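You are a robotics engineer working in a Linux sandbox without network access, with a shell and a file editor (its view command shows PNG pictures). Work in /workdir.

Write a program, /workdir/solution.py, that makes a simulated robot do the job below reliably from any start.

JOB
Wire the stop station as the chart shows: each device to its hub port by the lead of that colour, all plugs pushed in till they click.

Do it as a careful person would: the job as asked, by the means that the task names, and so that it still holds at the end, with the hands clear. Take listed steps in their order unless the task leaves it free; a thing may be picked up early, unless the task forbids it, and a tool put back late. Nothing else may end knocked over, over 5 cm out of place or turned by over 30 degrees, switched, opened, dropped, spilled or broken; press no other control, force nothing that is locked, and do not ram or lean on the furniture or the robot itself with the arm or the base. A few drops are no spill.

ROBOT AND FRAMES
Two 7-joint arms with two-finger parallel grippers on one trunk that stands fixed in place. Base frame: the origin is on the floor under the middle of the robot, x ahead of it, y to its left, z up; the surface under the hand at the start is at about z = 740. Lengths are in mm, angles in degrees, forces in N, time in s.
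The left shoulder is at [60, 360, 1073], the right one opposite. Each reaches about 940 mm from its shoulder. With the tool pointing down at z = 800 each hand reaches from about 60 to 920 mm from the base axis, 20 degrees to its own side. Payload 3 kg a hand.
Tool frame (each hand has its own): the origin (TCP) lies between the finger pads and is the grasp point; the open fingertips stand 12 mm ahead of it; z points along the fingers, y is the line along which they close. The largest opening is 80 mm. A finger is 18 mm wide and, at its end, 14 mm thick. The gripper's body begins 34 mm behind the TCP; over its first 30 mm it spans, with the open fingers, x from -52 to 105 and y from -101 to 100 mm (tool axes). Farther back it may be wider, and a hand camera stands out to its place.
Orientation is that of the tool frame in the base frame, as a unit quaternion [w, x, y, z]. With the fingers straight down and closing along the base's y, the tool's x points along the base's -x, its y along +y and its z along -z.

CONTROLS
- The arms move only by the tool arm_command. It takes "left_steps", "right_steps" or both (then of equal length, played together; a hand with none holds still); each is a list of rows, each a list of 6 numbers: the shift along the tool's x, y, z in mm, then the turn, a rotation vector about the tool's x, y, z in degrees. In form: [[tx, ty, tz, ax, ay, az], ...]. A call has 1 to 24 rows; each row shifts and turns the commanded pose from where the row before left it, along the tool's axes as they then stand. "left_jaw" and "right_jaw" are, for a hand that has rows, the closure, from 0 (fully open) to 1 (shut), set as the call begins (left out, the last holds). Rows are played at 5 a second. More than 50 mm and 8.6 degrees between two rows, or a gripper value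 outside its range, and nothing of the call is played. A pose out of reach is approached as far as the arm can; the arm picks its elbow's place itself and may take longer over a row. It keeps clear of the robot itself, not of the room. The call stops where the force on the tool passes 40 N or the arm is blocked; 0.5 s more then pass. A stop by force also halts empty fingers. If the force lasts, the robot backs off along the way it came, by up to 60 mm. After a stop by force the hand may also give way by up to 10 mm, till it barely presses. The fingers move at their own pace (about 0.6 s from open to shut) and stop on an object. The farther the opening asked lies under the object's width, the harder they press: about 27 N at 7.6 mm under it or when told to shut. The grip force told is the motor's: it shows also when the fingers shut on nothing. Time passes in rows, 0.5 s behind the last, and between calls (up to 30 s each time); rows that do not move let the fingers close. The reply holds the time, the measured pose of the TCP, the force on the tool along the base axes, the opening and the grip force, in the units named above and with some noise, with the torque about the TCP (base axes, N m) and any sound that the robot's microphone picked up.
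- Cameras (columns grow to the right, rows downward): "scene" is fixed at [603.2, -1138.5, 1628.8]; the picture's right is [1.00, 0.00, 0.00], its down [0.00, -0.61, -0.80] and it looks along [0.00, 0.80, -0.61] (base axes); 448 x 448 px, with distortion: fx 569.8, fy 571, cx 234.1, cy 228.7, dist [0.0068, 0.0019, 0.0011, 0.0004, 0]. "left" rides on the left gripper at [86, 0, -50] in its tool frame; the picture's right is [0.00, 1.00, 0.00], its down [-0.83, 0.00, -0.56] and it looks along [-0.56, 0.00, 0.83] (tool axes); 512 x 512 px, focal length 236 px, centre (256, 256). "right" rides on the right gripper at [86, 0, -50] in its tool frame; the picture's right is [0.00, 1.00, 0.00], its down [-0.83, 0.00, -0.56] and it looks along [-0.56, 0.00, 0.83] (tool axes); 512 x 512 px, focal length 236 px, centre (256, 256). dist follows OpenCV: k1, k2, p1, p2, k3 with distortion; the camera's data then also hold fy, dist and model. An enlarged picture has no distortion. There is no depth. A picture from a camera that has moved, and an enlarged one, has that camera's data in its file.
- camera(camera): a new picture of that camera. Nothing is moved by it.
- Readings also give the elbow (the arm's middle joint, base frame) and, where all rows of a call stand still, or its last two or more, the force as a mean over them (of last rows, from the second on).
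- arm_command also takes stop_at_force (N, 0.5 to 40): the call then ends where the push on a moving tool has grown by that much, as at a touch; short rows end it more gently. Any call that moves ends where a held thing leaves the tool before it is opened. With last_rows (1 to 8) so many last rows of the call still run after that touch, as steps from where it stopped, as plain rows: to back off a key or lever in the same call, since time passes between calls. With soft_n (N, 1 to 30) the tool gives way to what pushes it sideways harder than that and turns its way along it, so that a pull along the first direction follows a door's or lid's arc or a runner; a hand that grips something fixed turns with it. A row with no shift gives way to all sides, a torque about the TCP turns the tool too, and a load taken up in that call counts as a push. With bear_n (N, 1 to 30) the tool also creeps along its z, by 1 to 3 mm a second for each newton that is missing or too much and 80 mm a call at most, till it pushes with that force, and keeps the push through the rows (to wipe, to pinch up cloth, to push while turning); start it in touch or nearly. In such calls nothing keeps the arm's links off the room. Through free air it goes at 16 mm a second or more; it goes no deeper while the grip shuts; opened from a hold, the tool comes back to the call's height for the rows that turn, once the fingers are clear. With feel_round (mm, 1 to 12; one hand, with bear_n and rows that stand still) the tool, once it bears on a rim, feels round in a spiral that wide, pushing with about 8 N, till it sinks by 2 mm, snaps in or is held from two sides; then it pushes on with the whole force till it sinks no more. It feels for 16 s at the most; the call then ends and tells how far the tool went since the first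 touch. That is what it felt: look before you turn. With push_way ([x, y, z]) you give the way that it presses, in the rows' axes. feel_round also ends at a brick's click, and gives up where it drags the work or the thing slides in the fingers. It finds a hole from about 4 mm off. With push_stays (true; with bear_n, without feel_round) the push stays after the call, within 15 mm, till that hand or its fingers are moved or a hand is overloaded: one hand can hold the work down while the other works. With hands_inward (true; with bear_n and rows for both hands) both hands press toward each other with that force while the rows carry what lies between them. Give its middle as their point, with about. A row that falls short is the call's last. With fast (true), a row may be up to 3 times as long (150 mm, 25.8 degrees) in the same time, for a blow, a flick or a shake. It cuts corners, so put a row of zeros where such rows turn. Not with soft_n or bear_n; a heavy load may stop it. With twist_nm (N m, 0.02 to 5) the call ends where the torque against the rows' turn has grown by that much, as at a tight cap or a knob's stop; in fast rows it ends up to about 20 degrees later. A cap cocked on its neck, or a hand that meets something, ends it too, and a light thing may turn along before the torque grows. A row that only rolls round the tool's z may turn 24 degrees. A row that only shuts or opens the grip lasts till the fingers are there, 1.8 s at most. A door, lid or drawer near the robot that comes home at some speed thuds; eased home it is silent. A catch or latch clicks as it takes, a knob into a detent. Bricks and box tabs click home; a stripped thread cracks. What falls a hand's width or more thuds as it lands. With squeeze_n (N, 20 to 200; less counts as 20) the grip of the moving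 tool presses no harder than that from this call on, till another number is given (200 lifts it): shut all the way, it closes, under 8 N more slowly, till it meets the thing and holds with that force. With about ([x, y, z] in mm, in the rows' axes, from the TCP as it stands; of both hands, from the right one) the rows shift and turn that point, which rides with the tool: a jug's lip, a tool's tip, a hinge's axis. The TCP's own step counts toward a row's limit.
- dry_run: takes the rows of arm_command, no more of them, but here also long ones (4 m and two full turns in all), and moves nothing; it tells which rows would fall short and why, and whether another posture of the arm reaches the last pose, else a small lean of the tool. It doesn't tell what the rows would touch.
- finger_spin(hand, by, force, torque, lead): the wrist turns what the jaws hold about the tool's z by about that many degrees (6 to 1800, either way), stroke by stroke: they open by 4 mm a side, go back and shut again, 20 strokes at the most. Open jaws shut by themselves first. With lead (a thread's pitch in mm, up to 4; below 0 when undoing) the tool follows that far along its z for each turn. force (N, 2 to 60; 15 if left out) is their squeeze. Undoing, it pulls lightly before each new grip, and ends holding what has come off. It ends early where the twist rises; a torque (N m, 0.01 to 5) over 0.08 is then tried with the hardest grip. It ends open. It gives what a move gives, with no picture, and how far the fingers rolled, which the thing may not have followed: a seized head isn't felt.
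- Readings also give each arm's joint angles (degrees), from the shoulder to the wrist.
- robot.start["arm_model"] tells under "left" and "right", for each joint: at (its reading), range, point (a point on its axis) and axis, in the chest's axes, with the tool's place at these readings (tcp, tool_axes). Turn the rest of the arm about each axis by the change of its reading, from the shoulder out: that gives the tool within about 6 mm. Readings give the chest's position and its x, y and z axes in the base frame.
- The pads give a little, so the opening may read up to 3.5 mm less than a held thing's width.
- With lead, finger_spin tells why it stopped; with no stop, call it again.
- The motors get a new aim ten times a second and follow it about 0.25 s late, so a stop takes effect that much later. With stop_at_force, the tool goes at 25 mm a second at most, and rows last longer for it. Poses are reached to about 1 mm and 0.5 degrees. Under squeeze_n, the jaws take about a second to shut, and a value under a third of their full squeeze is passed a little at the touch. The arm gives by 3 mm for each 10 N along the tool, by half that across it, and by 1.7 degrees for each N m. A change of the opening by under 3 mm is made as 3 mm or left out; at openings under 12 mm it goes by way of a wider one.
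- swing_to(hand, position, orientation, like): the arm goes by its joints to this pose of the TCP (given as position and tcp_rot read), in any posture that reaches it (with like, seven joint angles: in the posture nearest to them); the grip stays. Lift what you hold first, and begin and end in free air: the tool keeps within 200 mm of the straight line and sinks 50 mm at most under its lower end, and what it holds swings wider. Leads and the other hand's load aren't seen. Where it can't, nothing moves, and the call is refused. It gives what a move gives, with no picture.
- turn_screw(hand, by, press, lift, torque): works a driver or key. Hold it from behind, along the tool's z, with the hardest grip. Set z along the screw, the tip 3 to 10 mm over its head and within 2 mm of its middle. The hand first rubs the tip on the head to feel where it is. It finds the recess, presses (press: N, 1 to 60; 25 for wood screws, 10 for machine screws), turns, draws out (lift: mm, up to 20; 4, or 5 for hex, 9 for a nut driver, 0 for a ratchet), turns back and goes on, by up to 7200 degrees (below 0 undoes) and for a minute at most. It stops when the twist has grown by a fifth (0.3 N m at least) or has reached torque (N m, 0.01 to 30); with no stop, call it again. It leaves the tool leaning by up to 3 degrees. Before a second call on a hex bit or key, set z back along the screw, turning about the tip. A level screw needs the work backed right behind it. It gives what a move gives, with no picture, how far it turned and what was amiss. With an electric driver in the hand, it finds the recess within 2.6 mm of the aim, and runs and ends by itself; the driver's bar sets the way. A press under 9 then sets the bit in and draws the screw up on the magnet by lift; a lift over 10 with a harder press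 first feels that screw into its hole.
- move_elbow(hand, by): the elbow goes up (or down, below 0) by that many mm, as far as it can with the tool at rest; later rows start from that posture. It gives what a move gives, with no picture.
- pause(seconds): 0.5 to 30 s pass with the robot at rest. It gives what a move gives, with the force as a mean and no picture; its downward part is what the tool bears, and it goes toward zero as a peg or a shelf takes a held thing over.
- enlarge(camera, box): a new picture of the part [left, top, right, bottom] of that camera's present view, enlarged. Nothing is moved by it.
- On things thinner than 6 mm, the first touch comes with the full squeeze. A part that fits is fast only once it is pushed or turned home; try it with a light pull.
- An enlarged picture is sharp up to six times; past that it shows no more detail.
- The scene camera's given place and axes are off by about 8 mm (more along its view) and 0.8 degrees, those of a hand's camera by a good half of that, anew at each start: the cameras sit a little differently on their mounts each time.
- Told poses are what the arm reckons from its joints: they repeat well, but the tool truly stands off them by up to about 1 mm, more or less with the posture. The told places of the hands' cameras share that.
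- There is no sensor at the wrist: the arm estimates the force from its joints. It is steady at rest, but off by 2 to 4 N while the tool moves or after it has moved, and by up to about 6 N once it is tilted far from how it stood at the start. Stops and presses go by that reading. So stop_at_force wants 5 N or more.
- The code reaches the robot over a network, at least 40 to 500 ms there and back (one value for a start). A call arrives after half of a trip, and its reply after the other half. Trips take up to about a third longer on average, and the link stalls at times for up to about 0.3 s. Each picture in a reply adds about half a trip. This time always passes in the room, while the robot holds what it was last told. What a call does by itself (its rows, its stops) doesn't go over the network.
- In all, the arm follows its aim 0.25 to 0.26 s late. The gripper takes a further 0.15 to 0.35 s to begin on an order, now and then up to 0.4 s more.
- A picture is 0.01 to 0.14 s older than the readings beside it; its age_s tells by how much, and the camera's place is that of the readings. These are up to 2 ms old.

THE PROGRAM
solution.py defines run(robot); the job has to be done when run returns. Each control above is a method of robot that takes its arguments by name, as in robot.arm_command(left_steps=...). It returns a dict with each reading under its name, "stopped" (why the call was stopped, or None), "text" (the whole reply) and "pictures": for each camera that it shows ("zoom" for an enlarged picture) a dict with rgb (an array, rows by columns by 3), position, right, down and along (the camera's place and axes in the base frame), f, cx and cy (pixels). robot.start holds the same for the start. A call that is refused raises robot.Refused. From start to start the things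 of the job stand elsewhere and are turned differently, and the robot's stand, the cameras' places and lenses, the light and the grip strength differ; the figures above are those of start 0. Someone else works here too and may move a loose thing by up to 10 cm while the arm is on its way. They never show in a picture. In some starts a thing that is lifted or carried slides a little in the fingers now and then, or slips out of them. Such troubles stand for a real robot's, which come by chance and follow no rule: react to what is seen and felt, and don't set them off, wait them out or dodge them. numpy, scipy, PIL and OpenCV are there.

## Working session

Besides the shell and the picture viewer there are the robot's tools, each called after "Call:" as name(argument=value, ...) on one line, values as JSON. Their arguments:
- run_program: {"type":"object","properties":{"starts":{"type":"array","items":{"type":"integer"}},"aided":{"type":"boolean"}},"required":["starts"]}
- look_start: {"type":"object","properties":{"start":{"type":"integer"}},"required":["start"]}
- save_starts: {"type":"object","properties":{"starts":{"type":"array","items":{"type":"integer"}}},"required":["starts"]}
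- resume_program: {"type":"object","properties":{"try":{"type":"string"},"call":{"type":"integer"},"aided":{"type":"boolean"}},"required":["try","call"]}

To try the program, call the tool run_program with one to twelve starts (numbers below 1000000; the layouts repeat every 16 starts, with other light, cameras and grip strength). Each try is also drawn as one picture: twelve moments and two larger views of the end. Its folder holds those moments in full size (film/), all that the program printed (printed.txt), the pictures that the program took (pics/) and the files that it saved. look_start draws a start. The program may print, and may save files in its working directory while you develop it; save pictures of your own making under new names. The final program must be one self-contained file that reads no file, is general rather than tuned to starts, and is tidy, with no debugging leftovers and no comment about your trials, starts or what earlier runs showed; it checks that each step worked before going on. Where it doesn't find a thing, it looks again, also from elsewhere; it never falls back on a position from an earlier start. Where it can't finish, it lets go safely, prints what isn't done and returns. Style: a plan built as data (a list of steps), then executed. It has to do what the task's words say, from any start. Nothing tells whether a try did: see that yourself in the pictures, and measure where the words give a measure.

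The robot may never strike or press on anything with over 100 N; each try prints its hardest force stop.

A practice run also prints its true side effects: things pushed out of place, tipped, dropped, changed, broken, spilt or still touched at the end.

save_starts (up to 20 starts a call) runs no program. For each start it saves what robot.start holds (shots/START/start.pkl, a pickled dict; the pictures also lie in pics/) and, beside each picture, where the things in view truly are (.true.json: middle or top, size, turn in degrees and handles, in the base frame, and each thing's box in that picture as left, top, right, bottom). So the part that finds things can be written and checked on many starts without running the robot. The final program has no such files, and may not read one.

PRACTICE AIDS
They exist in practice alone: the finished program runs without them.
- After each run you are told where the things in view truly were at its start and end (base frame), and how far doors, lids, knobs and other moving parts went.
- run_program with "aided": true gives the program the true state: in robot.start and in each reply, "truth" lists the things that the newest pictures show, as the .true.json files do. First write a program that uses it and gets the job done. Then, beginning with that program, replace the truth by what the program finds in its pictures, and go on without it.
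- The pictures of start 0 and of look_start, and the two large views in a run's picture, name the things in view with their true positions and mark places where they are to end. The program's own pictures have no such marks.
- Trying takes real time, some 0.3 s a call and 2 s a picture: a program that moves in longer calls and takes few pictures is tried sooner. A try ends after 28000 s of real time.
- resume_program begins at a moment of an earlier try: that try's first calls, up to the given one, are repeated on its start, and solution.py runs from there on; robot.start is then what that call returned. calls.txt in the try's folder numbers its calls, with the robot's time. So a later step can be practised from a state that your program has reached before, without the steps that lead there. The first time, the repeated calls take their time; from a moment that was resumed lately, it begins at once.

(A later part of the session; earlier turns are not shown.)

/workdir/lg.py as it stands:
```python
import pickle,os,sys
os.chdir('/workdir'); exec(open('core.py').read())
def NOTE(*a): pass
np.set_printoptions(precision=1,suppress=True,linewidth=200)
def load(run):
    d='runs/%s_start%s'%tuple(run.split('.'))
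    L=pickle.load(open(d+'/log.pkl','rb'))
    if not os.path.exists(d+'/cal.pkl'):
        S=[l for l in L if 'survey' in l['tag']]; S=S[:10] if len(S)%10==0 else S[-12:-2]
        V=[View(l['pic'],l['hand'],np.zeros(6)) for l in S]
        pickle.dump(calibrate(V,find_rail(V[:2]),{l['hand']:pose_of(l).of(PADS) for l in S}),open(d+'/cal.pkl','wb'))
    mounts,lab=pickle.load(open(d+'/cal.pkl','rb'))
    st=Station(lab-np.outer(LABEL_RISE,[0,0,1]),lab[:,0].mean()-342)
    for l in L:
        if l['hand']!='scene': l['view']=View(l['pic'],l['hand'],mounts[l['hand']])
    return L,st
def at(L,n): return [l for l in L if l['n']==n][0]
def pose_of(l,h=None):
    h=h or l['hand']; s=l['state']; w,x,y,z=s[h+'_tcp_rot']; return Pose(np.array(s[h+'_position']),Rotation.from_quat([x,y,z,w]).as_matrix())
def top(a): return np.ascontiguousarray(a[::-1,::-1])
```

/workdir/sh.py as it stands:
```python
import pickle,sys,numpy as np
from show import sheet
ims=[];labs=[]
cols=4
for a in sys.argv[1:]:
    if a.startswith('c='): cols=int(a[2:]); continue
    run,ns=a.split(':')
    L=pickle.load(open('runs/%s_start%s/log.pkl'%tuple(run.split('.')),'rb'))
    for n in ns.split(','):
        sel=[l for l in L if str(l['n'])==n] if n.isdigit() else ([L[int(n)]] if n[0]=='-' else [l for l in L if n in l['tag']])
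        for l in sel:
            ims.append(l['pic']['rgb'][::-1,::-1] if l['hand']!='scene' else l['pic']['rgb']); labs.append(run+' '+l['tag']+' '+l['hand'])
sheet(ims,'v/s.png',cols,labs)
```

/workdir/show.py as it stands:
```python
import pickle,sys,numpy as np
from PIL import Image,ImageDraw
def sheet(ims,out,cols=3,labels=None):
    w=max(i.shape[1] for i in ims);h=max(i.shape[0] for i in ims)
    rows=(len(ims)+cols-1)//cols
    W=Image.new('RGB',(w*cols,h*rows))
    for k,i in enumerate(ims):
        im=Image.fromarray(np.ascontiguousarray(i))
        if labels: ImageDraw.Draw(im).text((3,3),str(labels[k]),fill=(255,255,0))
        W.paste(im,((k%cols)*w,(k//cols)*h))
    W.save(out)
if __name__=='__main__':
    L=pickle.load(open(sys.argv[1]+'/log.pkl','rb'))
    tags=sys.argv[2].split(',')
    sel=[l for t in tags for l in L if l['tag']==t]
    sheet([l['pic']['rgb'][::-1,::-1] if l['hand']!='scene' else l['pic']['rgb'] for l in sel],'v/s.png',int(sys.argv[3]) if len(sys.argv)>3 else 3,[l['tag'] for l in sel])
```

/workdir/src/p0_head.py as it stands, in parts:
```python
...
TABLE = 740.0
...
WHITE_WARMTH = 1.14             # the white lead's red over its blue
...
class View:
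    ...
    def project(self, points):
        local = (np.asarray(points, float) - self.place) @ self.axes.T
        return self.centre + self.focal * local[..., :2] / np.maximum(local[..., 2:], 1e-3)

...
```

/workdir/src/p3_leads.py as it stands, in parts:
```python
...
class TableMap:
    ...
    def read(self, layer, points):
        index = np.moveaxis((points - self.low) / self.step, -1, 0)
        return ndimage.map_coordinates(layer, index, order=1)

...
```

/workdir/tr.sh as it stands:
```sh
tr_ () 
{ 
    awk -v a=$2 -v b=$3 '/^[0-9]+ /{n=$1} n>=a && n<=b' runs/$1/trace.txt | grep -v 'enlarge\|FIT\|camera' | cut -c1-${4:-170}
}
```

View /workdir/v/s.png

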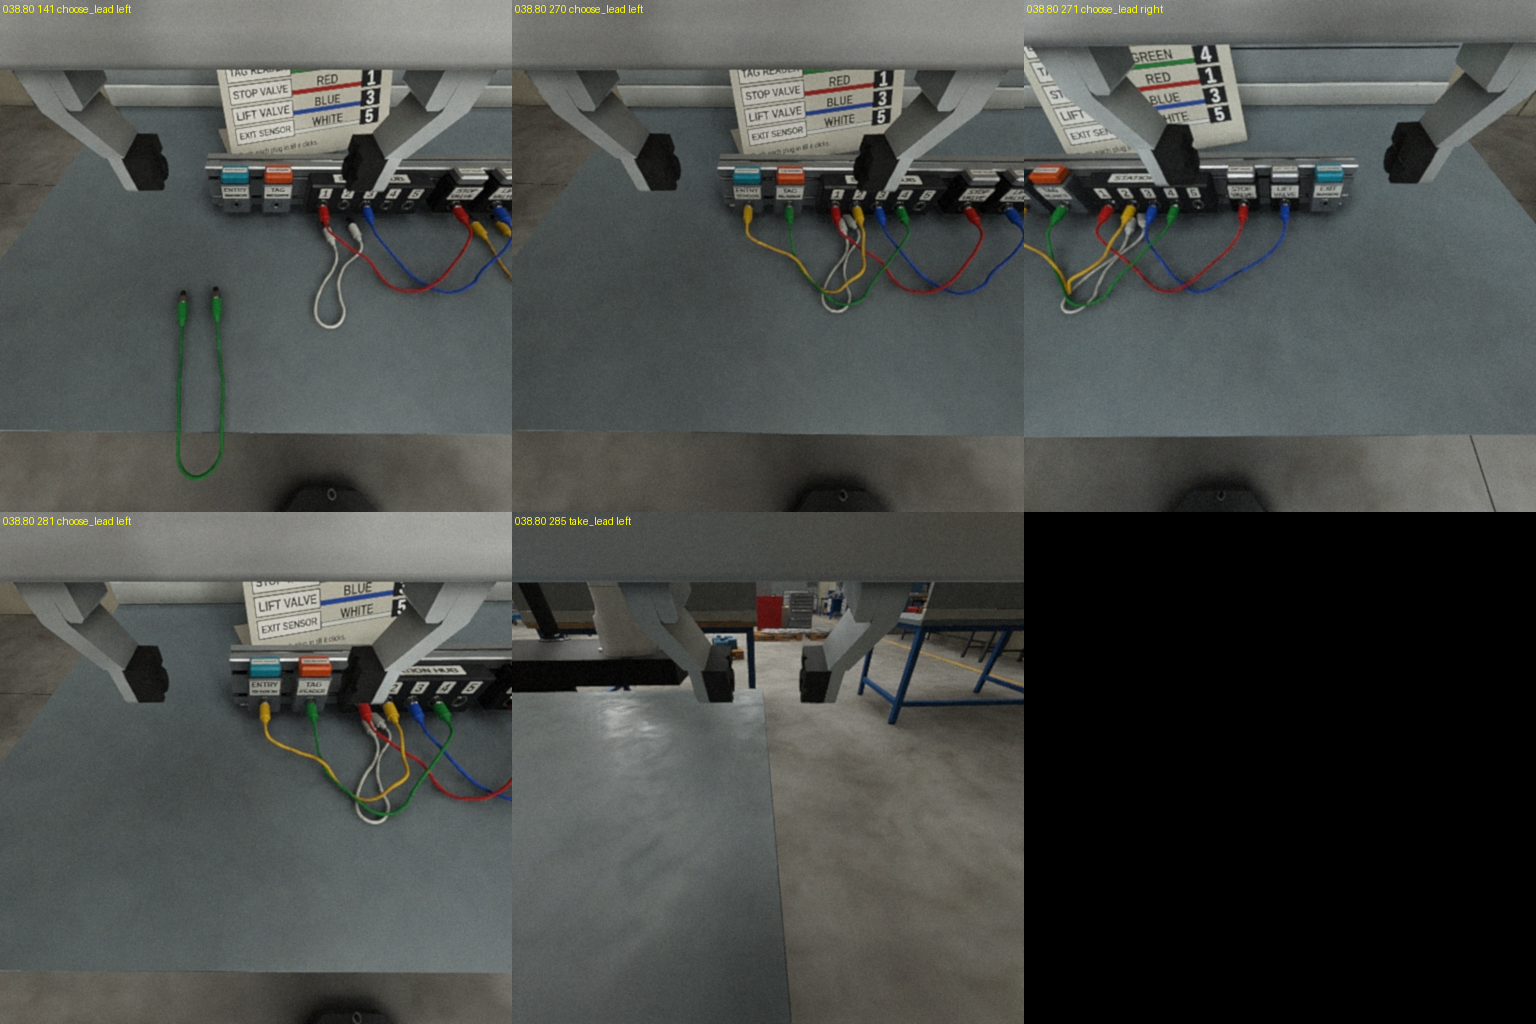

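```bash
cd /workdir && . ./tr.sh; tr_ 038_start87 290 345 | cut -c1-210 | grep -v FIT; echo; tr_ 038_start89 262 330 | cut -c1-210 | grep -v FIT
```

```text
290 t 674.8 l [538.0, 144.1, 845.1] F [0.0, 0.5, 0.8] w 80.0   
291 t 680.3 l [483.1, 419.5, 1000.4] F [2.4, -0.5, 0.5] w 80.0   
  # hoist
292 t 685.1 r [554.1, -45.4, 1199.7] F [0.8, 1.3, 1.3] w 13.7  held [10.9 -0.4 -8.2] tilt 3  
293 t 689.6 r [596.4, -0.1, 1248.5] F [1.6, 1.4, 0.3] w 13.7  held [11.6  0.2 -8.5] tilt 92  
  # catch_plug
294 t 693.6 l [599.6, 120.3, 883.9] F [0.9, 1.5, -4.4] w 80.0   
296 t 702.8 l [583.8, 93.6, 883.9] F [1.5, 2.3, -3.7] w 80.0   
  #  HANG left yellow [27.5  9.   0. ] 23 err [-0.6  1.  -1.7] -1
298 t 706.6 l [588.7, 64.8, 884.5] F [-0.3, 0.2, -2.2] w 80.0   
  #  HANG left yellow [ 0.6 -1.   1.7] 23 err [-0.6  1.8 -0.5] -2
  #  HANG left yellow [ 0.6 -1.   1.7] 23 err [0.2 2.6 0.3] -3
302 t 713.6 l [582.6, 54.4, 885.6] F [1.2, 2.9, -1.6] w 80.0   
  #  HANG left yellow [ 0.2 -2.2  0.1] 23 err [ 0.3  2.3 -0.1] -3
  #  HANG left yellow [ 0.2 -2.2  0.1] 23 err [ 0.1  2.2 -0.2] -2
  #  HANG left yellow [ 0.2 -2.2  0.1] 23 err [ 0.1  2.1 -0.1] -2
308 t 724.7 l [560.5, 14.5, 886.0] F [2.9, 2.2, -1.8] w 80.0   
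309 t 726.4 l [560.4, 14.3, 886.1] F [3.0, 1.3, -1.4] w 0.0   
  # TROUBLE catch_plug the yellow lead was missed 
  # keep_one_hold
312 t 728.7 l [560.4, 14.3, 886.1] F [3.0, 1.3, -1.4] w 26.0   
313 t 730.3 l [589.0, 59.9, 930.5] F [0.0, 0.5, -2.9] w 26.0   
314 t 734.4 l [485.2, 497.0, 998.5] F [0.4, 0.0, -1.1] w 26.0   
  # pull_out
  # start_afresh
  # clear_hands
  # choose_lead
  # take_lead
  # hoist
315 t 737.2 r [571.7, 51.6, 1249.0] F [1.8, 2.6, -0.4] w 13.7  held [11.1 -0.2 -8. ] tilt 92  
  # catch_plug
316 t 741.2 l [597.2, 119.2, 882.4] F [0.5, 2.4, -1.6] w 79.6   
318 t 750.5 l [583.5, 93.3, 884.8] F [2.2, 2.4, -2.0] w 79.6   
  #  HANG left yellow [11.5 27.   1. ] 25 err [-0.5  1.4 -1.8] -1
320 t 754.6 l [577.4, 85.1, 884.5] F [2.1, 1.0, -1.4] w 79.6   
  #  HANG left yellow [ 0.5 -1.4  1.8] 25 err [-0.3  1.6 -1.6] -1
  #  HANG left yellow [ 0.5 -1.4  1.8] 25 err [-0.1  1.6 -1.4] -1
324 t 761.5 l [568.8, 72.0, 884.0] F [3.3, 0.3, -2.7] w 79.6   
  #  HANG left yellow [ 0.2 -1.6  1.5] 25 err [ 0.3  2.3 -0.2] -1
  #  HANG left yellow [ 0.2 -1.6  1.5] 25 err [ 0.1  2.4 -0.4] -1
  #  HANG left yellow [ 0.2 -1.6  1.5] 25 err [-0.3  2.  -1.1] -1
330 t 772.8 l [547.1, 32.8, 885.5] F [2.2, 2.7, -2.3] w 79.6   
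331 t 774.4 l [547.0, 32.8, 885.6] F [1.2, 3.0, -2.0] w 13.7  held [  8.7   0.1 -10. ] tilt 22  
  # put_cord_down
  # hoist
  # catch_plug
  # carry_to_rail
332 t 778.0 r [605.8, -140.6, 1070.8] F [2.2, 1.1, -1.3] w 13.7  held [11.2 -0.4 -8.8] tilt 93  
333 t 783.0 l [591.8, 106.6, 905.8] F [3.2, -1.7, 0.5] w 13.7  held [ 9.  -0.7 -8.6] tilt 71 stopped in row 16 (left hand): the force on the tool changed by as much as wa
333 t 783.0 r [602.0, -133.3, 1069.1] F [0.3, 5.9, -2.8] w 13.9  held [11.  -0.7 -8.1] tilt 95 stopped in row 16 (left hand): the force on the tool changed by as much as 
  # TROUBLE carry_to_rail stopped in row 16 (left hand): the force on the tool changed by as much as was asked; the commanded pose now lies on the row's line, as far alon
  # keep_one_hold
336 t 786.1 l [592.1, 106.2, 907.0] F [1.1, 3.1, 0.7] w 25.6   
337 t 787.7 l [586.2, 122.7, 973.2] F [1.2, 1.8, -0.1] w 25.6   
338 t 791.2 l [482.5, 495.4, 1000.7] F [-0.2, -1.2, 0.3] w 25.6   
  # pull_out
  # start_afresh
  # clear_hands
  # choose_lead
  # take_lead
  # hoist
339 t 793.6 r [592.4, -135.0, 1198.9] F [3.5, 1.5, -1.1] w 13.9  held [10.6 -0.1 -7.9] tilt 94  
340 t 798.1 r [518.4, 66.4, 1248.9] F [2.0, 0.7, 0.4] w 13.9  held [10.7 -0.4 -7.9] tilt 94  
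  # catch_plug
341 t 802.2 l [599.9, 119.9, 885.3] F [2.6, 4.0, -3.9] w 80.0   
343 t 811.4 l [583.1, 93.5, 884.3] F [1.7, 4.7, -2.4] w 80.0   
  #  HANG left yellow [-19.5 -16.    0. ] 16 err [-2.4  8.4 -2.5] 0
345 t 815.2 l [543.9, 52.0, 879.8] F [4.0, 4.3, -3.5] w 80.0   

263 t 652.9 l [587.9, 187.8, 770.8] F [0.5, 0.1, 1.0] w 20.0   
264 t 655.4 l [587.5, 187.7, 753.4] F [0.5, 0.5, -0.7] w 20.0   
265 t 657.0 l [587.4, 187.7, 753.4] F [0.5, 0.6, -0.7] w 3.5   
  # hoist
266 t 662.4 l [586.9, 188.9, 1120.3] F [0.0, 1.0, -1.9] w 3.5   
267 t 666.9 l [623.5, -0.1, 1171.9] F [-0.1, 1.4, -1.3] w 3.5   
  # catch_plug
268 t 671.0 r [646.1, -118.8, 884.9] F [0.5, -0.2, -2.2] w 80.0   
270 t 680.6 r [633.1, -93.9, 883.5] F [2.5, -0.1, -0.5] w 80.0   
  #  HANG right white [-5.2  8.  19. ] 1 err [ -1.4   0.2 -12.3] 23
272 t 684.6 r [607.0, -52.8, 887.6] F [4.0, -1.5, -1.0] w 80.0   
  #  HANG right white [  9.4 -11.2  11.3] 3 err [-1.8  5.8 -9.3] 41
  #  HANG right white [ 6.4 -6.2 11.3] 2 err [ -0.8  -0.2 -11.8] 22
276 t 691.7 r [606.0, -46.3, 886.4] F [1.0, -1.0, -1.2] w 80.0   
  #  HANG right white [ 6.8  1.7 11.6] 3 err [ -1.6   0.7 -13.2] 22
  #  HANG right white [ 9.8  1.7 11.6] 3 err [-2.   2.2 -8.9] 53
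  #  HANG right white [ 5.8 -2.3 11.6] 3 err [ -1.8   1.9 -16. ] 35
  #  HANG right white [ 6.8 -1.3 11.6] 3 err [ -0.9   2.  -13.3] 20
  #  HANG right white [ 6.8 -0.3 11.6] 3 err [-2.8  2.3 -9.4] 53
  #  HANG right white [ 6.8 -0.3 11.6] 3 err [-1.7  2.1 -6.3] 47
  #  HANG right white [ 6.8 -1.3 11.6] 3 err [ -0.1   0.8 -14.5] 40
  #  HANG right white [ 6.8 -1.3 11.6] 3 err [ -0.9   2.3 -15.4] 34
  #  HANG right white [ 6.8 -1.3 11.6] 3 err [ -1.5   3.4 -16.6] 35
294 t 728.3 r [589.5, -6.7, 882.8] F [1.9, -0.6, -1.2] w 80.0   
295 t 730.4 r [589.6, -6.8, 882.9] F [1.9, -0.5, -1.3] w 14.0  held [ -4.7   0.6 -14.1] tilt 3  
  # put_cord_down
296 t 735.6 l [590.2, 158.7, 845.4] F [0.7, 0.0, 0.5] w 3.0   
297 t 738.7 l [590.3, 158.9, 845.5] F [0.6, 0.1, 0.3] w 80.0   
298 t 744.1 l [533.1, 419.3, 1000.3] F [0.5, -0.9, -0.6] w 80.0   
  # hoist
299 t 749.2 r [605.2, -33.1, 1199.0] F [1.8, -1.1, -1.6] w 14.0  held [ -4.7  -0.3 -13.8] tilt 3  
300 t 754.8 r [645.3, -0.4, 1248.6] F [-0.3, -4.0, -0.1] w 14.0  held [ -3.3  -0.5 -14.6] tilt 122  
  # catch_plug
301 t 759.0 l [647.4, 119.4, 884.4] F [0.4, 0.0, -0.9] w 80.0   
303 t 768.5 l [632.5, 92.8, 884.4] F [1.9, 1.7, -0.5] w 80.0   
  #  HANG left white [ 34.8  12.  -32. ] 8 err [ 1.2  0.9 -0.2] 0
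305 t 772.6 l [648.5, 70.9, 852.5] F [1.1, 0.8, 0.1] w 80.0   
  #  HANG left white [-1.2 -0.9  0.2] 8 err [ 1.2  0.7 -0.9] 0
  #  HANG left white [-1.2 -0.9  0.2] 8 err [ 1.3  1.  -0.6] 0
309 t 780.4 l [642.1, 58.0, 851.0] F [1.4, 0.7, -0.3] w 80.0   
  #  HANG left white [-1.3 -0.9  0.8] 8 err [ 1.6  1.1 -0.1] 0
  #  HANG left white [-1.3 -0.9  0.8] 8 err [ 1.4  0.9 -0.3] 0
  #  HANG left white [-1.3 -0.9  0.8] 8 err [ 1.4  1.  -0.2] 0
315 t 792.7 l [619.0, 18.9, 851.9] F [0.7, 0.6, 0.3] w 80.0   
316 t 794.7 l [618.9, 18.7, 852.1] F [0.2, 0.4, 0.8] w 13.8  held [ 8.6 -0.8 -9.6] tilt 8  
  # carry_to_rail
317 t 798.2 r [653.8, -139.5, 1070.1] F [-1.4, -3.4, 0.6] w 14.0  held [ -3.8  -0.6 -14.1] tilt 122  
318 t 810.0 l [691.4, 80.8, 862.5] F [-0.2, -0.5, 0.2] w 13.8  held [ 9.6  0.3 -9.5] tilt 91  
318 t 810.0 r [695.5, -187.7, 943.6] F [-0.6, -2.5, 0.8] w 14.0  held [ -3.5  -1.2 -14.6] tilt 121  
319 t 815.7 l [723.5, 31.1, 838.3] F [-0.5, 0.6, -0.9] w 13.8  held [ 9.5 -0.  -9.3] tilt 91  
319 t 815.7 r [730.8, -228.6, 837.4] F [1.0, -2.5, -1.0] w 14.0  held [ -3.8  -1.3 -14.4] tilt 121  
  #  HOLD [ 8.5  0.3 -9.1  0.5  0.3] 69.96934
  # plug_into_device
321 t 818.9 r [732.6, -228.5, 801.7] F [-1.0, -1.1, 1.5] w 14.0  held [ -3.5  -0.5 -13.7] tilt 121  
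  #  HOLD [28.5 -0.2  0.9  0.5  0. ] 68.450615
  # TROUBLE plug_into_device a white plug sits badly in the fingers 
  # keep_one_hold
325 t 823.9 r [707.7, -228.0, 801.1] F [0.3, -2.7, -0.3] w 14.0  held [ -3.6  -1.1 -14.1] tilt 121  
326 t 825.5 r [707.8, -228.0, 801.1] F [0.3, -2.7, -0.2] w 26.0   
327 t 827.3 r [684.0, -228.6, 866.7] F [-1.6, -3.0, 0.9] w 26.0   
328 t 830.2 r [532.9, -419.7, 1000.2] F [-0.6, -1.9, 0.7] w 26.0   
  # pull_out
  # start_afresh
  # clear_hands
  # choose_lead
  # take_lead
  # hoist
329 t 835.7 l [642.8, 30.3, 1199.5] F [-0.3, 0.1, -1.4] w 13.8  held [ 9.2  0.7 -9.5] tilt 91  
330 t 838.7 l [621.4, -51.3, 1248.9] F [0.4, 0.4, -2.3] w 13.8  held [ 8.7 -0.  -8.9] tilt 91  
  # catch_plug
```

```bash
cd /workdir && . ./tr.sh; python3 sh.py c=4 038.87:307,310,311,334,335 038.89:271,273,277,293,340,370,371; tr_ 038_start89 330 490 | cut -c1-200 | awk '/FIT/{c++; if(c%4!=1) next} /HANG/{d++; if(d%4!=1) next} {print}'
```

```text
330 t 838.7 l [621.4, -51.3, 1248.9] F [0.4, 0.4, -2.3] w 13.8  held [ 8.7 -0.  -8.9] tilt 91  
  # catch_plug
331 t 843.6 r [644.9, -119.1, 883.6] F [0.1, 0.3, -0.7] w 80.0   
333 t 853.1 r [632.1, -93.5, 883.7] F [0.9, -0.9, -0.7] w 80.0   
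  #  HANG right white [-17.2   0.   13. ] 40 err None None
  #  HANG right white [-17.2   0.   13. ] 40 err None None
  #  HANG right white [-17.2   0.   13. ] 40 err None None
  #  HANG right white [-17.2   0.   13. ] 40 err None None
  #  HANG right white [-17.2   0.   13. ] 40 err None None
  # TROUBLE catch_plug the hanging white plug is not seen at rest 
  # keep_one_hold
372 t 927.2 r [632.2, -93.5, 883.7] F [1.5, -0.9, -0.4] w 80.0   
373 t 929.0 r [665.0, -150.6, 907.8] F [2.2, -0.2, -0.3] w 80.0   
374 t 933.6 r [533.0, -471.1, 1000.1] F [-0.5, -0.1, 0.2] w 80.0   
  # pull_out
  # start_afresh
  # clear_hands
  # choose_lead
  # take_lead
  # hoist
375 t 936.6 l [565.6, -65.4, 1249.5] F [1.1, -0.5, -0.2] w 13.8  held [ 8.8 -0.1 -9.5] tilt 91  
  # catch_plug
376 t 940.8 r [647.4, -120.1, 884.6] F [1.3, -0.6, -2.3] w 80.0   
378 t 950.4 r [632.8, -93.0, 883.8] F [1.4, -2.1, -1.6] w 80.0   
  #  HANG right white [-17.2   0.   13. ] 40 err None None
  #  HANG right white [-17.2   0.   13. ] 40 err None None
  #  HANG right white [-17.2   0.   13. ] 40 err None None
  #  HANG right white [-17.2   0.   13. ] 40 err None None
  # TROUBLE catch_plug the hanging white plug is not seen at rest 
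  # keep_one_hold
417 t 1026.6 r [632.6, -92.8, 883.8] F [0.4, -1.5, -2.0] w 80.0   
418 t 1028.5 r [664.9, -150.2, 907.5] F [0.6, -0.1, -0.2] w 80.0   
419 t 1033.0 r [533.8, -486.2, 1001.0] F [-0.9, -3.6, -0.4] w 80.0   
  # pull_out
  # start_afresh
  # clear_hands
  # choose_lead
  # take_lead
  # hoist
420 t 1037.6 l [645.1, -0.0, 1248.5] F [-0.2, -1.8, -0.3] w 13.8  held [ 8.9  0.1 -9.5] tilt 92  
  # catch_plug
421 t 1042.0 r [647.0, -119.0, 883.6] F [1.6, -0.7, 0.7] w 80.0   
423 t 1051.6 r [631.9, -93.0, 884.4] F [0.0, 0.4, -0.6] w 80.0   
  #  HANG right white [-10.2 -12.   12. ] 40 err None None
  #  HANG right white [-10.2 -12.   12. ] 40 err None None
  #  HANG right white [-10.2 -12.   12. ] 40 err None None
  #  HANG right white [-10.2 -12.   12. ] 40 err None None
455 t 1115.7 r [604.2, -75.0, 886.5] F [1.3, -1.0, -0.3] w 80.0   
  #  HANG right white [1.4 4.8 8.1] 40 err [-1.5 -5.2 -8.4] -14
459 t 1122.8 r [595.5, -62.5, 885.5] F [0.0, -1.0, 0.2] w 80.0   
  #  HANG right white [1.8 5.  8.6] 40 err [ 0.1  0.4 -0.7] -3
465 t 1135.2 r [573.7, -14.0, 897.7] F [0.2, -1.4, -0.1] w 80.0   
466 t 1137.0 r [573.6, -13.8, 897.9] F [1.7, 0.1, 1.4] w 13.8  held [ 9.2  0.1 -7.7] tilt 36  
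  # put_cord_down
  # hoist
  # catch_plug
  # carry_to_rail
467 t 1140.4 l [654.7, 139.8, 1070.4] F [0.6, -1.9, 0.4] w 13.8  held [ 9.3  0.2 -9.4] tilt 92  
468 t 1147.5 l [651.0, 129.1, 1068.9] F [-1.6, -6.4, -3.1] w 13.8  held [ 9.   0.1 -7.9] tilt 111 stopped in row 17 (left hand): the force on the tool changed by as much 
468 t 1147.5 r [650.1, -127.0, 916.0] F [-0.6, 4.7, 0.8] w 13.8  held [10.6 -1.1 -8.4] tilt 95 stopped in row 17 (left hand): the force on the tool changed by as much as 
  # TROUBLE carry_to_rail stopped in row 17 (left hand): the force on the tool changed by as much as was asked; the commanded pose now lies on the row's line, as far alon
  # keep_one_hold
471 t 1151.2 r [649.8, -126.6, 916.4] F [-0.7, -1.2, 0.6] w 25.8   
472 t 1153.1 r [629.9, -128.3, 981.4] F [-1.2, -1.7, -0.1] w 25.8   
473 t 1156.0 r [532.9, -420.2, 999.7] F [-1.1, -1.6, 2.3] w 25.8   thud, thud
  # pull_out
  # start_afresh
474 t 1158.6 l [641.6, 132.7, 1199.1] F [0.7, -0.7, -1.2] w 13.8  held [ 8.4  0.5 -8.1] tilt 111  
475 t 1162.8 l [621.1, -51.4, 1248.8] F [0.0, 0.9, -0.9] w 13.8  held [ 8.8  0.2 -7.8] tilt 112  
476 t 1168.5 l [614.4, 94.3, 1041.6] F [0.9, -0.4, 0.4] w 13.8  held [ 8.5  0.2 -8.6] tilt 111  
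477 t 1174.3 l [608.1, 257.5, 810.6] F [0.0, -0.1, 0.4] w 13.8  held [ 8.8  0.3 -8.5] tilt 111  
478 t 1176.0 l [607.8, 257.8, 781.0] F [0.0, -0.7, 0.6] w 13.8  held [ 9.3  0.4 -7.9] tilt 111  
479 t 1177.6 l [607.8, 257.7, 781.0] F [-0.1, -0.5, 0.5] w 25.8   
480 t 1179.4 l [592.2, 276.5, 847.5] F [0.9, -0.8, -1.8] w 25.8   
  # clear_hands
481 t 1181.1 l [592.4, 276.4, 939.5] F [-0.3, -0.2, -1.2] w 25.8   
  # choose_lead
482 t 1184.2 l [592.7, 227.8, 1020.0] F [-0.7, 0.9, -1.5] w 80.0   
482 t 1184.2 r [592.7, -212.2, 1019.0] F [-1.3, -1.8, 2.5] w 80.0   
485 t 1187.1 l [592.7, 227.9, 1020.4] F [-0.2, 0.4, -0.2] w 80.0   
486 t 1189.7 r [592.4, -212.7, 1018.7] F [-0.6, -0.4, -0.4] w 80.0   
  #  white 0.2 cord left 3.3 tail 30 at [556. 263.] -2 plug(616,270,12 deg,0.92)
  #  WAY white cord left 3.3 tail 30 at [556. 263.] -2 plug(616,270,12 deg,0.92) 
      white ['plug(616,270,12 deg,0.92)31'] buried 0
  # take_lead
487 t 1192.5 l [555.6, 261.3, 837.8] F [-1.0, -0.2, 0.2] w 20.0   
487 t 1192.5 r [532.8, -419.5, 999.7] F [-0.9, -0.4, 0.3] w 80.0   
489 t 1195.3 l [556.7, 262.4, 770.4] F [-0.4, -0.6, 0.4] w 20.0   
490 t 1198.0 l [556.0, 261.9, 754.1] F [0.3, 0.1, 0.1] w 20.0   
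```

View /workdir/v/s.png

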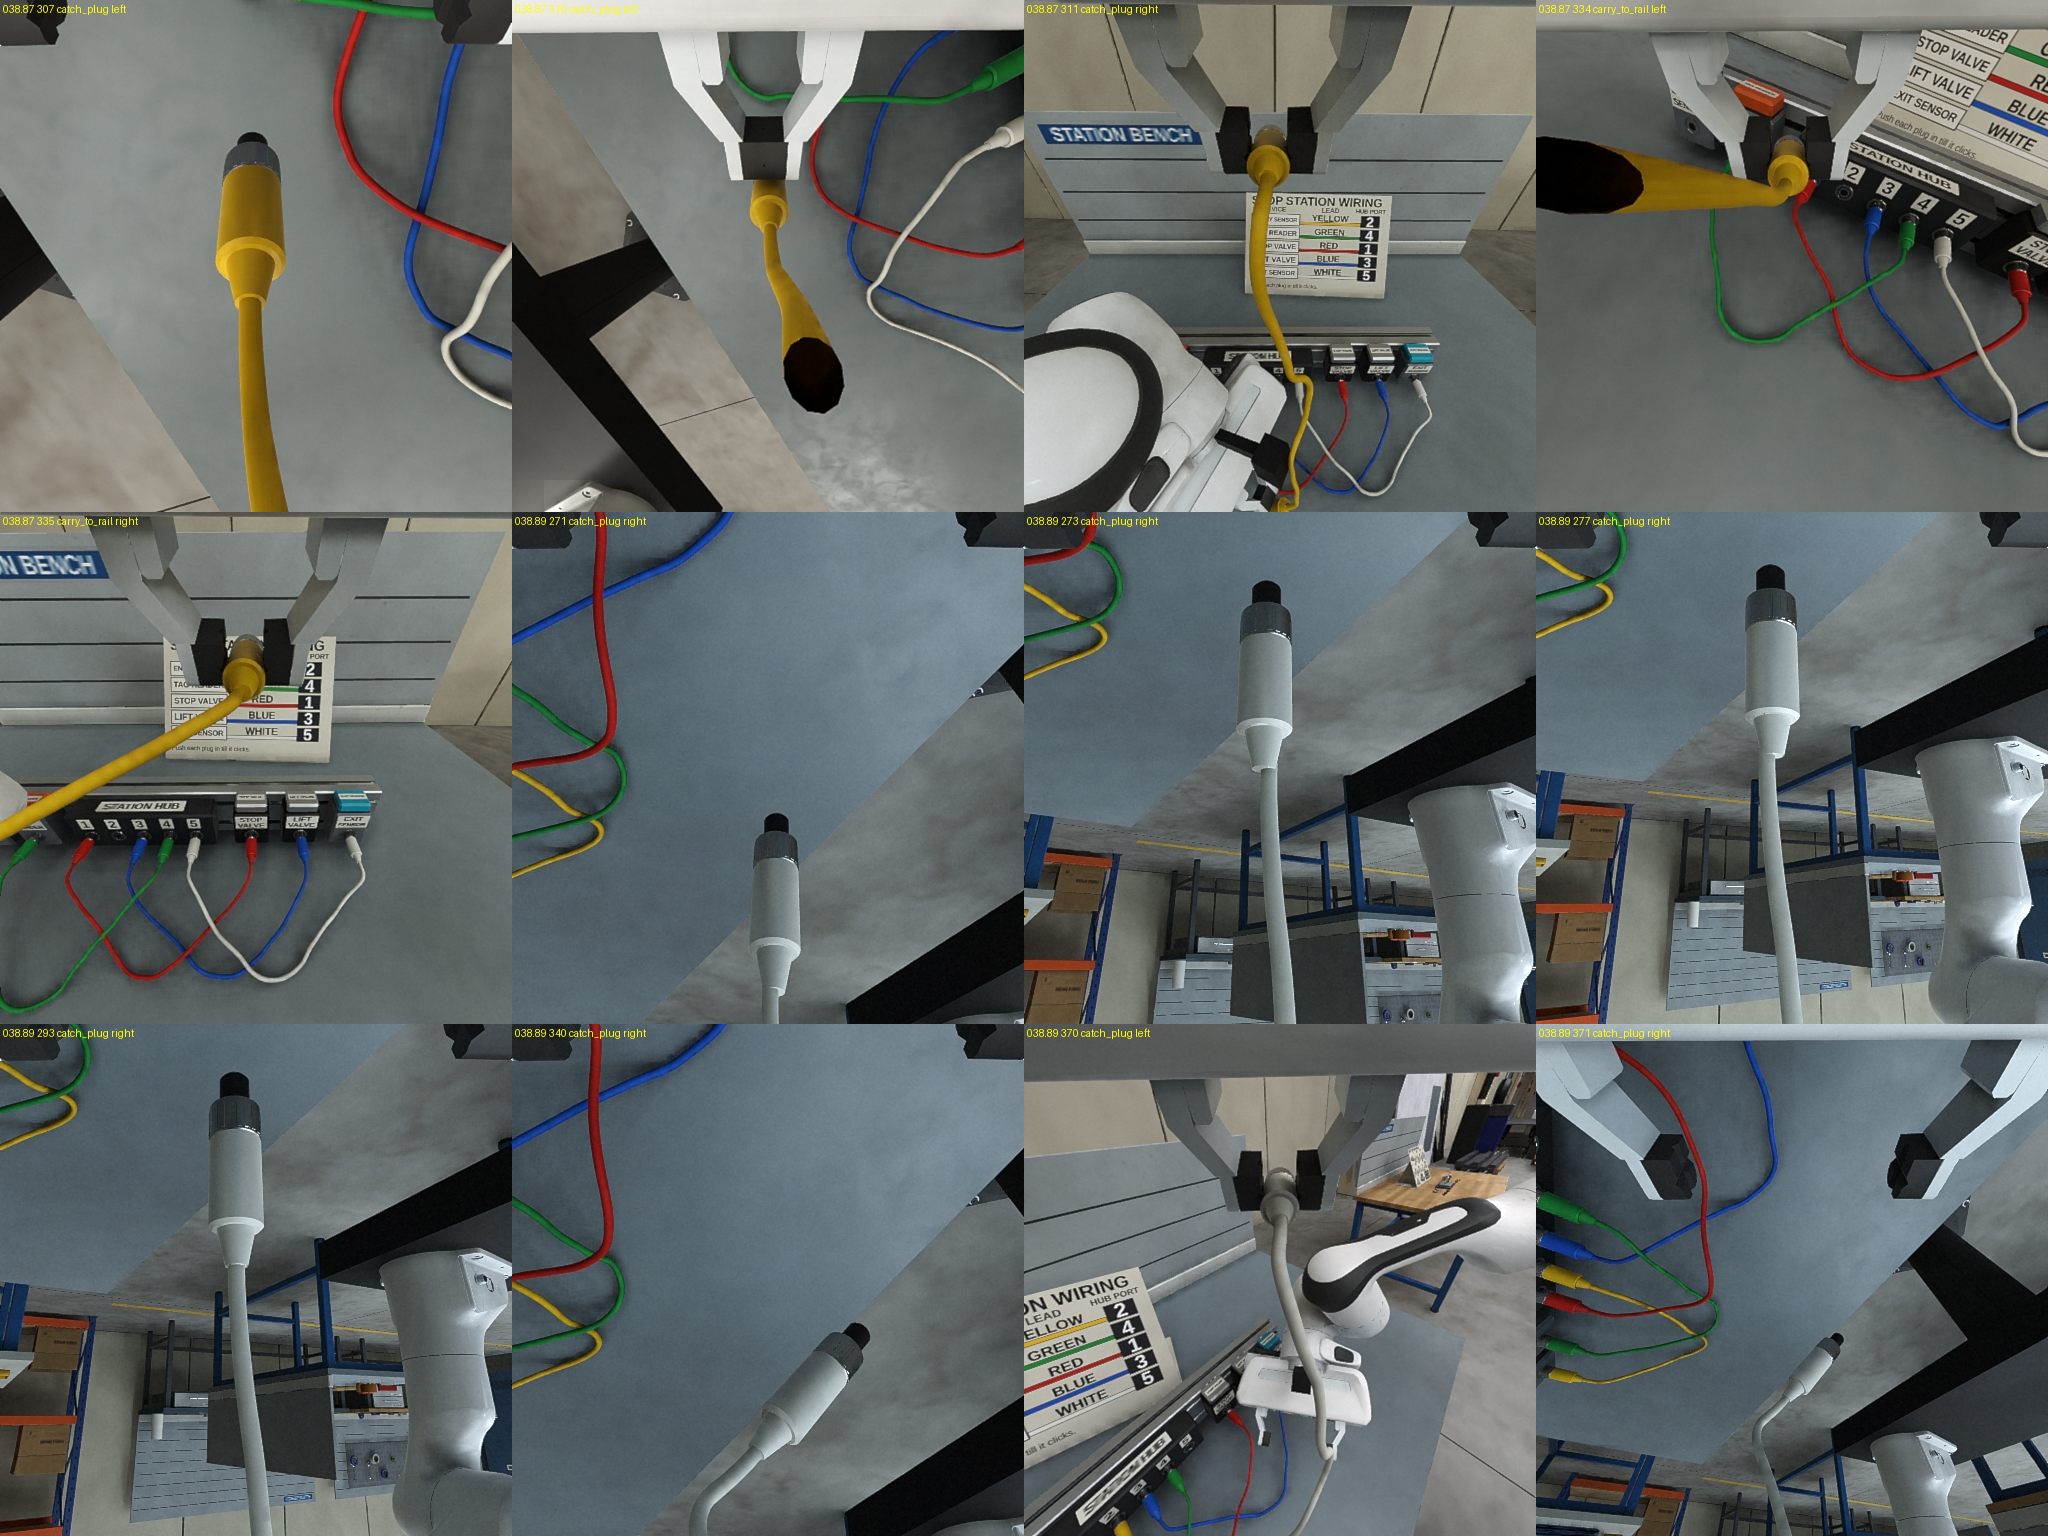

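```bash
cd /workdir && cat mkhang.py; ls -la hang.pkl; grep -l hang.pkl t*.py; cat show.py | head -30; cat > t47.py <<'E'
exec(open('lg.py').read())
from show import sheet
L,st=load('038.89'); ims=[];labs=[]
for n in (271,273,277,340):
    l=at(L,n); h=l['hang']; view=l['view']; edge=st.edge
    rays = view.rays(np.moveaxis(np.indices(view.rgb.shape[:2])[::-1], 0, -1))
    on_table = view.place[0] + rays[..., 0] * (TABLE - view.place[2]) / rays[..., 2] > edge + 3
    med=np.median(view.rgb[on_table], axis=0)
    ratio = cv2.GaussianBlur((view.rgb + 2) / (med + 2), (0, 0), 1.5)
    share = (0.09 - np.abs(ratio[..., 0] / ratio[..., 2] - WHITE_WARMTH)) / 0.04 * (ratio.min(-1) > 0.5) * on_table
    px=view.project(np.array(h['true']['centre'])).astype(int)
    print(n,med,view.rgb[px[1],px[0]],ratio[px[1],px[0]].round(2).tolist(),h['true'],h['fit'])
    im=view.rgb.astype(np.uint8).copy()
    if h['fit'] is not None:
        m,no=h['fit']
        for a in (-30,-19,10,19,30): cv2.circle(im,tuple(view.project(m+a*no).astype(int)),3,(255,0,0),-1)
    cv2.circle(im,tuple(px),3,(0,255,0),-1)
    ims+=[im[::-1,::-1],np.repeat((np.clip(share,0,1)*255).astype(np.uint8)[::-1,::-1,None],3,2)]; labs+=[str(n),'share']
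sheet(ims,'v/s.png',4,labs)
E
python3 t47.py
```

```text
exec(open('lg.py').read())
import glob
D=[]
for r in sys.argv[1:]:
  for d in sorted(glob.glob('runs/%s_start*'%r)):
    run='%s.%s'%(r,d.split('start')[1])
    L,st=load(run)
    for l in L:
        if 'hang' in l:
            h=l['hang']; v=l['view']
            pic={k:(np.asarray(x,np.uint8) if k=='rgb' else x) for k,x in l['pic'].items()}
            mount=pickle.load(open(d+'/cal.pkl','rb'))[0][l['hand']]
            p=pose_of(l)
            D.append(dict(run=run,n=l['n'],pic=pic,hand=l['hand'],mount=mount,edge=st.edge,pose=(p.place,p.axes),**h))
pickle.dump(D,open('hang.pkl','wb')); print(len(D), sum(d['spread']>20 for d in D), D[0]['pic']['rgb'].shape)
-rw-r--r-- 1 agent agent 130731206 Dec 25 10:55 hang.pkl
t33.py
t34.py
t35.py
import pickle,sys,numpy as np
from PIL import Image,ImageDraw
def sheet(ims,out,cols=3,labels=None):
    w=max(i.shape[1] for i in ims);h=max(i.shape[0] for i in ims)
    rows=(len(ims)+cols-1)//cols
    W=Image.new('RGB',(w*cols,h*rows))
    for k,i in enumerate(ims):
        im=Image.fromarray(np.ascontiguousarray(i))
        if labels: ImageDraw.Draw(im).text((3,3),str(labels[k]),fill=(255,255,0))
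        W.paste(im,((k%cols)*w,(k//cols)*h))
    W.save(out)
if __name__=='__main__':
    L=pickle.load(open(sys.argv[1]+'/log.pkl','rb'))
    tags=sys.argv[2].split(',')
    sel=[l for t in tags for l in L if l['tag']==t]
    sheet([l['pic']['rgb'][::-1,::-1] if l['hand']!='scene' else l['pic']['rgb'] for l in sel],'v/s.png',int(sys.argv[3]) if len(sys.argv)>3 else 3,[l['tag'] for l in sel])
271 [ 87. 103. 112.] [102. 112. 111.] [1.159999966621399, 1.0700000524520874, 0.9800000190734863] {'name': 'white plug', 'centre': [573.0, 8.0, 894.0], 'size': [15.0, 15.0, 59.0], 'yaw': 2.0, 'tilt': 1, 'foot_top_z': [864.0, 923.0]} (array([571.6,   8.2, 881.7]), array([-0.2,  0.4, -0.9]))
273 [ 88. 102. 110.] [121. 134. 137.] [1.3899999856948853, 1.3200000524520874, 1.25] {'name': 'white plug', 'centre': [581.0, -3.0, 893.0], 'size': [15.0, 15.0, 59.0], 'yaw': 2.0, 'tilt': 3, 'foot_top_z': [863.0, 923.0]} (array([579.2,   2.8, 883.7]), array([-0.4,  0.6, -0.7]))
277 [ 95. 110. 118.] [112. 125. 125.] [1.190000057220459, 1.1399999856948853, 1.0700000524520874] {'name': 'white plug', 'centre': [585.0, 4.0, 894.0], 'size': [15.0, 15.0, 59.0], 'yaw': 2.0, 'tilt': 3, 'foot_top_z': [864.0, 924.0]} (array([583.4,   4.7, 880.8]), array([-0.2,  0.4, -0.9]))
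340 [ 85. 100. 109.] [122. 133. 135.] [1.4199999570846558, 1.3200000524520874, 1.2300000190734863] {'name': 'white plug', 'centre': [561.0, 0.0, 888.0], 'size': [15.0, 15.0, 59.0], 'yaw': 109.0, 'tilt': 40, 'foot_top_z': [860.0, 916.0]} None
```

View /workdir/v/s.png

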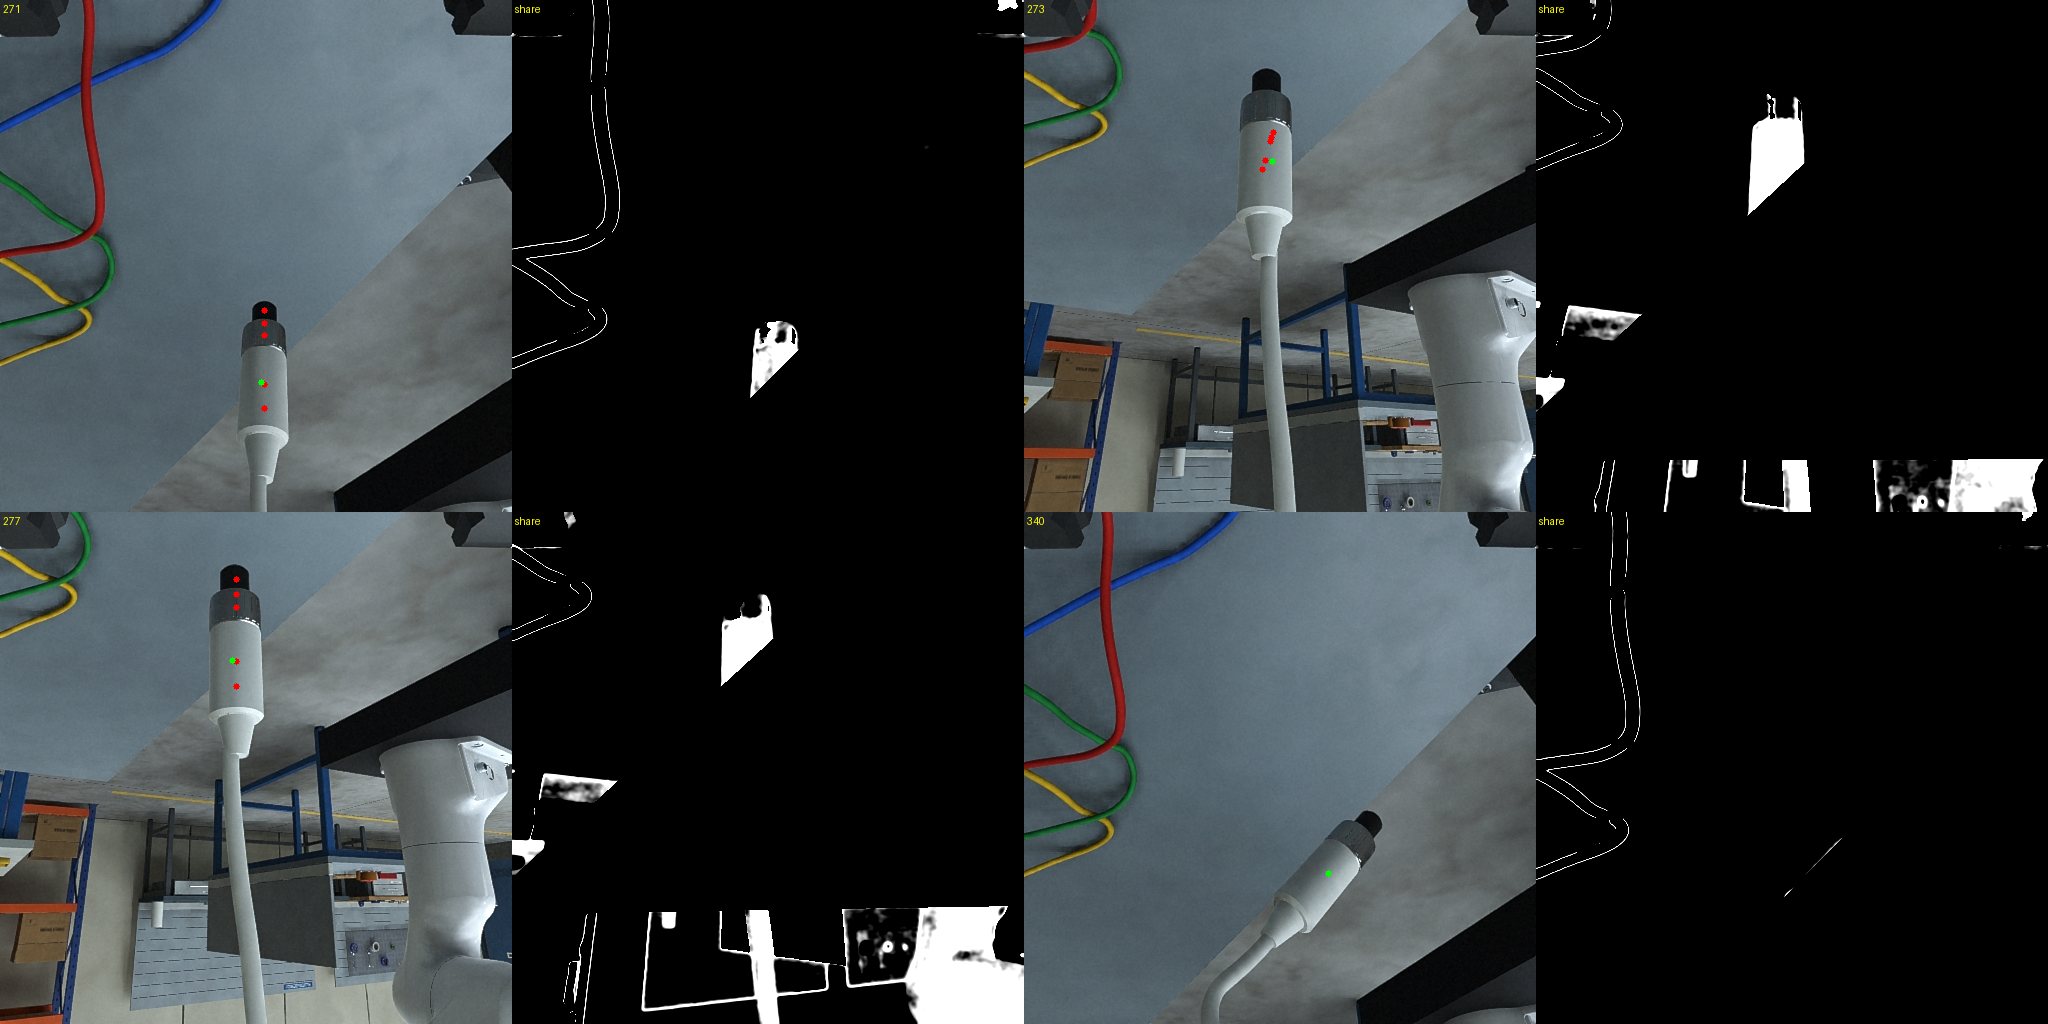

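```bash
cd /workdir && nproc && free -g | head -2 && cat t35.py && time python3 mkhang.py 028 029 033 034 035 036 037 038 && python3 - <<'E'
import pickle,collections
D=pickle.load(open('/workdir/hang.pkl','rb')); print(collections.Counter((d['colour'],d['pic']['rgb'].shape[0]) for d in D))
E
```

```text
2
               total        used        free      shared  buff/cache   available
Mem:               3           0           3           0           0           3
exec(open('t21.py').read().split("if __name__")[0])
D=pickle.load(open('hang.pkl','rb'))
S=[d for d in D if d['spread']>20 and d['colour']=='white']
ims=[]
for d in S:
    v=View(d['pic'],d['hand'],d['mount'])
    rays = v.rays(np.moveaxis(np.indices(v.rgb.shape[:2])[::-1], 0, -1))
    on_table = v.place[0] + rays[..., 0] * (TABLE - v.place[2]) / rays[..., 2] > d['edge'] + 3
    ratio = cv2.GaussianBlur((v.rgb + 2) / (np.median(v.rgb[on_table], axis=0) + 2), (0, 0), 2)
    a=np.log(ratio[...,0]/ratio[...,2]); b=np.log(ratio[...,1]**2/ratio[...,0]/ratio[...,2])
    m,n=d['fit']; p=v.project(m+np.array([-10,0,14])[:,None]*n).round().astype(int).clip(0,511)
    print(d['run'],d['n'],(100*a[p[:,1],p[:,0]]),(100*b[p[:,1],p[:,0]]),100*ratio[p[:,1],p[:,0],1],'floor',100*np.median(a[~on_table]).round(2),100*np.median(b[~on_table]).round(2))
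    v.rgb=np.clip(np.stack([128+a*600,128+b*900,128+a*0],-1),0,255)
    ims.append(draw(v,None,'%s %d'%(d['run'],d['n'])))
sheet(ims,6)bash: 10699 Killed                     python3 mkhang.py 028 029 033 034 035 036 037 038

real	3m11.219s
user	0m29.284s
sys	1m3.819s
```

```bash
cd /workdir && ls -la runs/038_start89/log.pkl && cat > mkhang.py <<'E'
exec(open('lg.py').read())
import glob,gc
os.makedirs('hangs',exist_ok=True)
for r in sys.argv[1:]:
  for d in sorted(glob.glob('runs/%s_start*'%r)):
    run='%s.%s'%(r,d.split('start')[1]); D=[]; seen=set()
    if os.path.exists('hangs/%s.pkl'%run): continue
    try: L,st=load(run)
    except Exception as e: print(run,e); continue
    for l in L:
        if 'hang' in l:
            h=l['hang']; p=pose_of(l); key=(tuple(p.place.round()),h['colour'])
            if key in seen: continue
            seen.add(key)
            pic={k:(np.asarray(x,np.uint8) if k=='rgb' else x) for k,x in l['pic'].items()}
            mount=pickle.load(open(d+'/cal.pkl','rb'))[0][l['hand']]
            D.append(dict(run=run,n=l['n'],pic=pic,hand=l['hand'],mount=mount,edge=st.edge,pose=(p.place,p.axes),box=l['box'],**h))
    pickle.dump(D,open('hangs/%s.pkl'%run,'wb')); print(run,len(D),sum(x['colour']=='white' for x in D),end='; ')
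    del L,D,l; gc.collect()
E
time python3 mkhang.py 033 034 035 036 037 038
```

```text
-rw-r--r-- 1 agent agent 150721684 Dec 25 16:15 runs/038_start89/log.pkl
033.48 15 2; 033.49 11 2; 033.50 29 11; 033.51 19 2; 033.52 21 2; 033.53 14 3; 033.54 24 7; 033.55 20 5; 033.57 17 5; 033.59 22 3; 033.60 20 6; 033.62 15 3; 034.56 25 7; 034.58 27 8; 034.61 28 4; 034.63 27 7; 034.66 22 0; 034.68 25 5; 034.71 29 5; 034.73 27 5; 034.76 24 6; 034.78 27 5; 035.56 32 6; 035.61 40 5; 035.66 41 11; 035.71 36 6; 036.56 40 7; 036.66 39 8; 036.71 36 8; 036.76 32 6; 036.78 34 7; 037.66 22 4; 037.78 13 3; 038.80 19 0; 038.81 25 10; 038.82 22 7; 038.83 25 4; 038.84 21 7; 038.85 24 4; 038.86 30 5; 038.87 35 8; 038.88 23 6; 038.89 36 22; 038.90 27 7; 038.98 25 8; 
real	0m11.071s
user	0m4.818s
sys	0m5.932s
```

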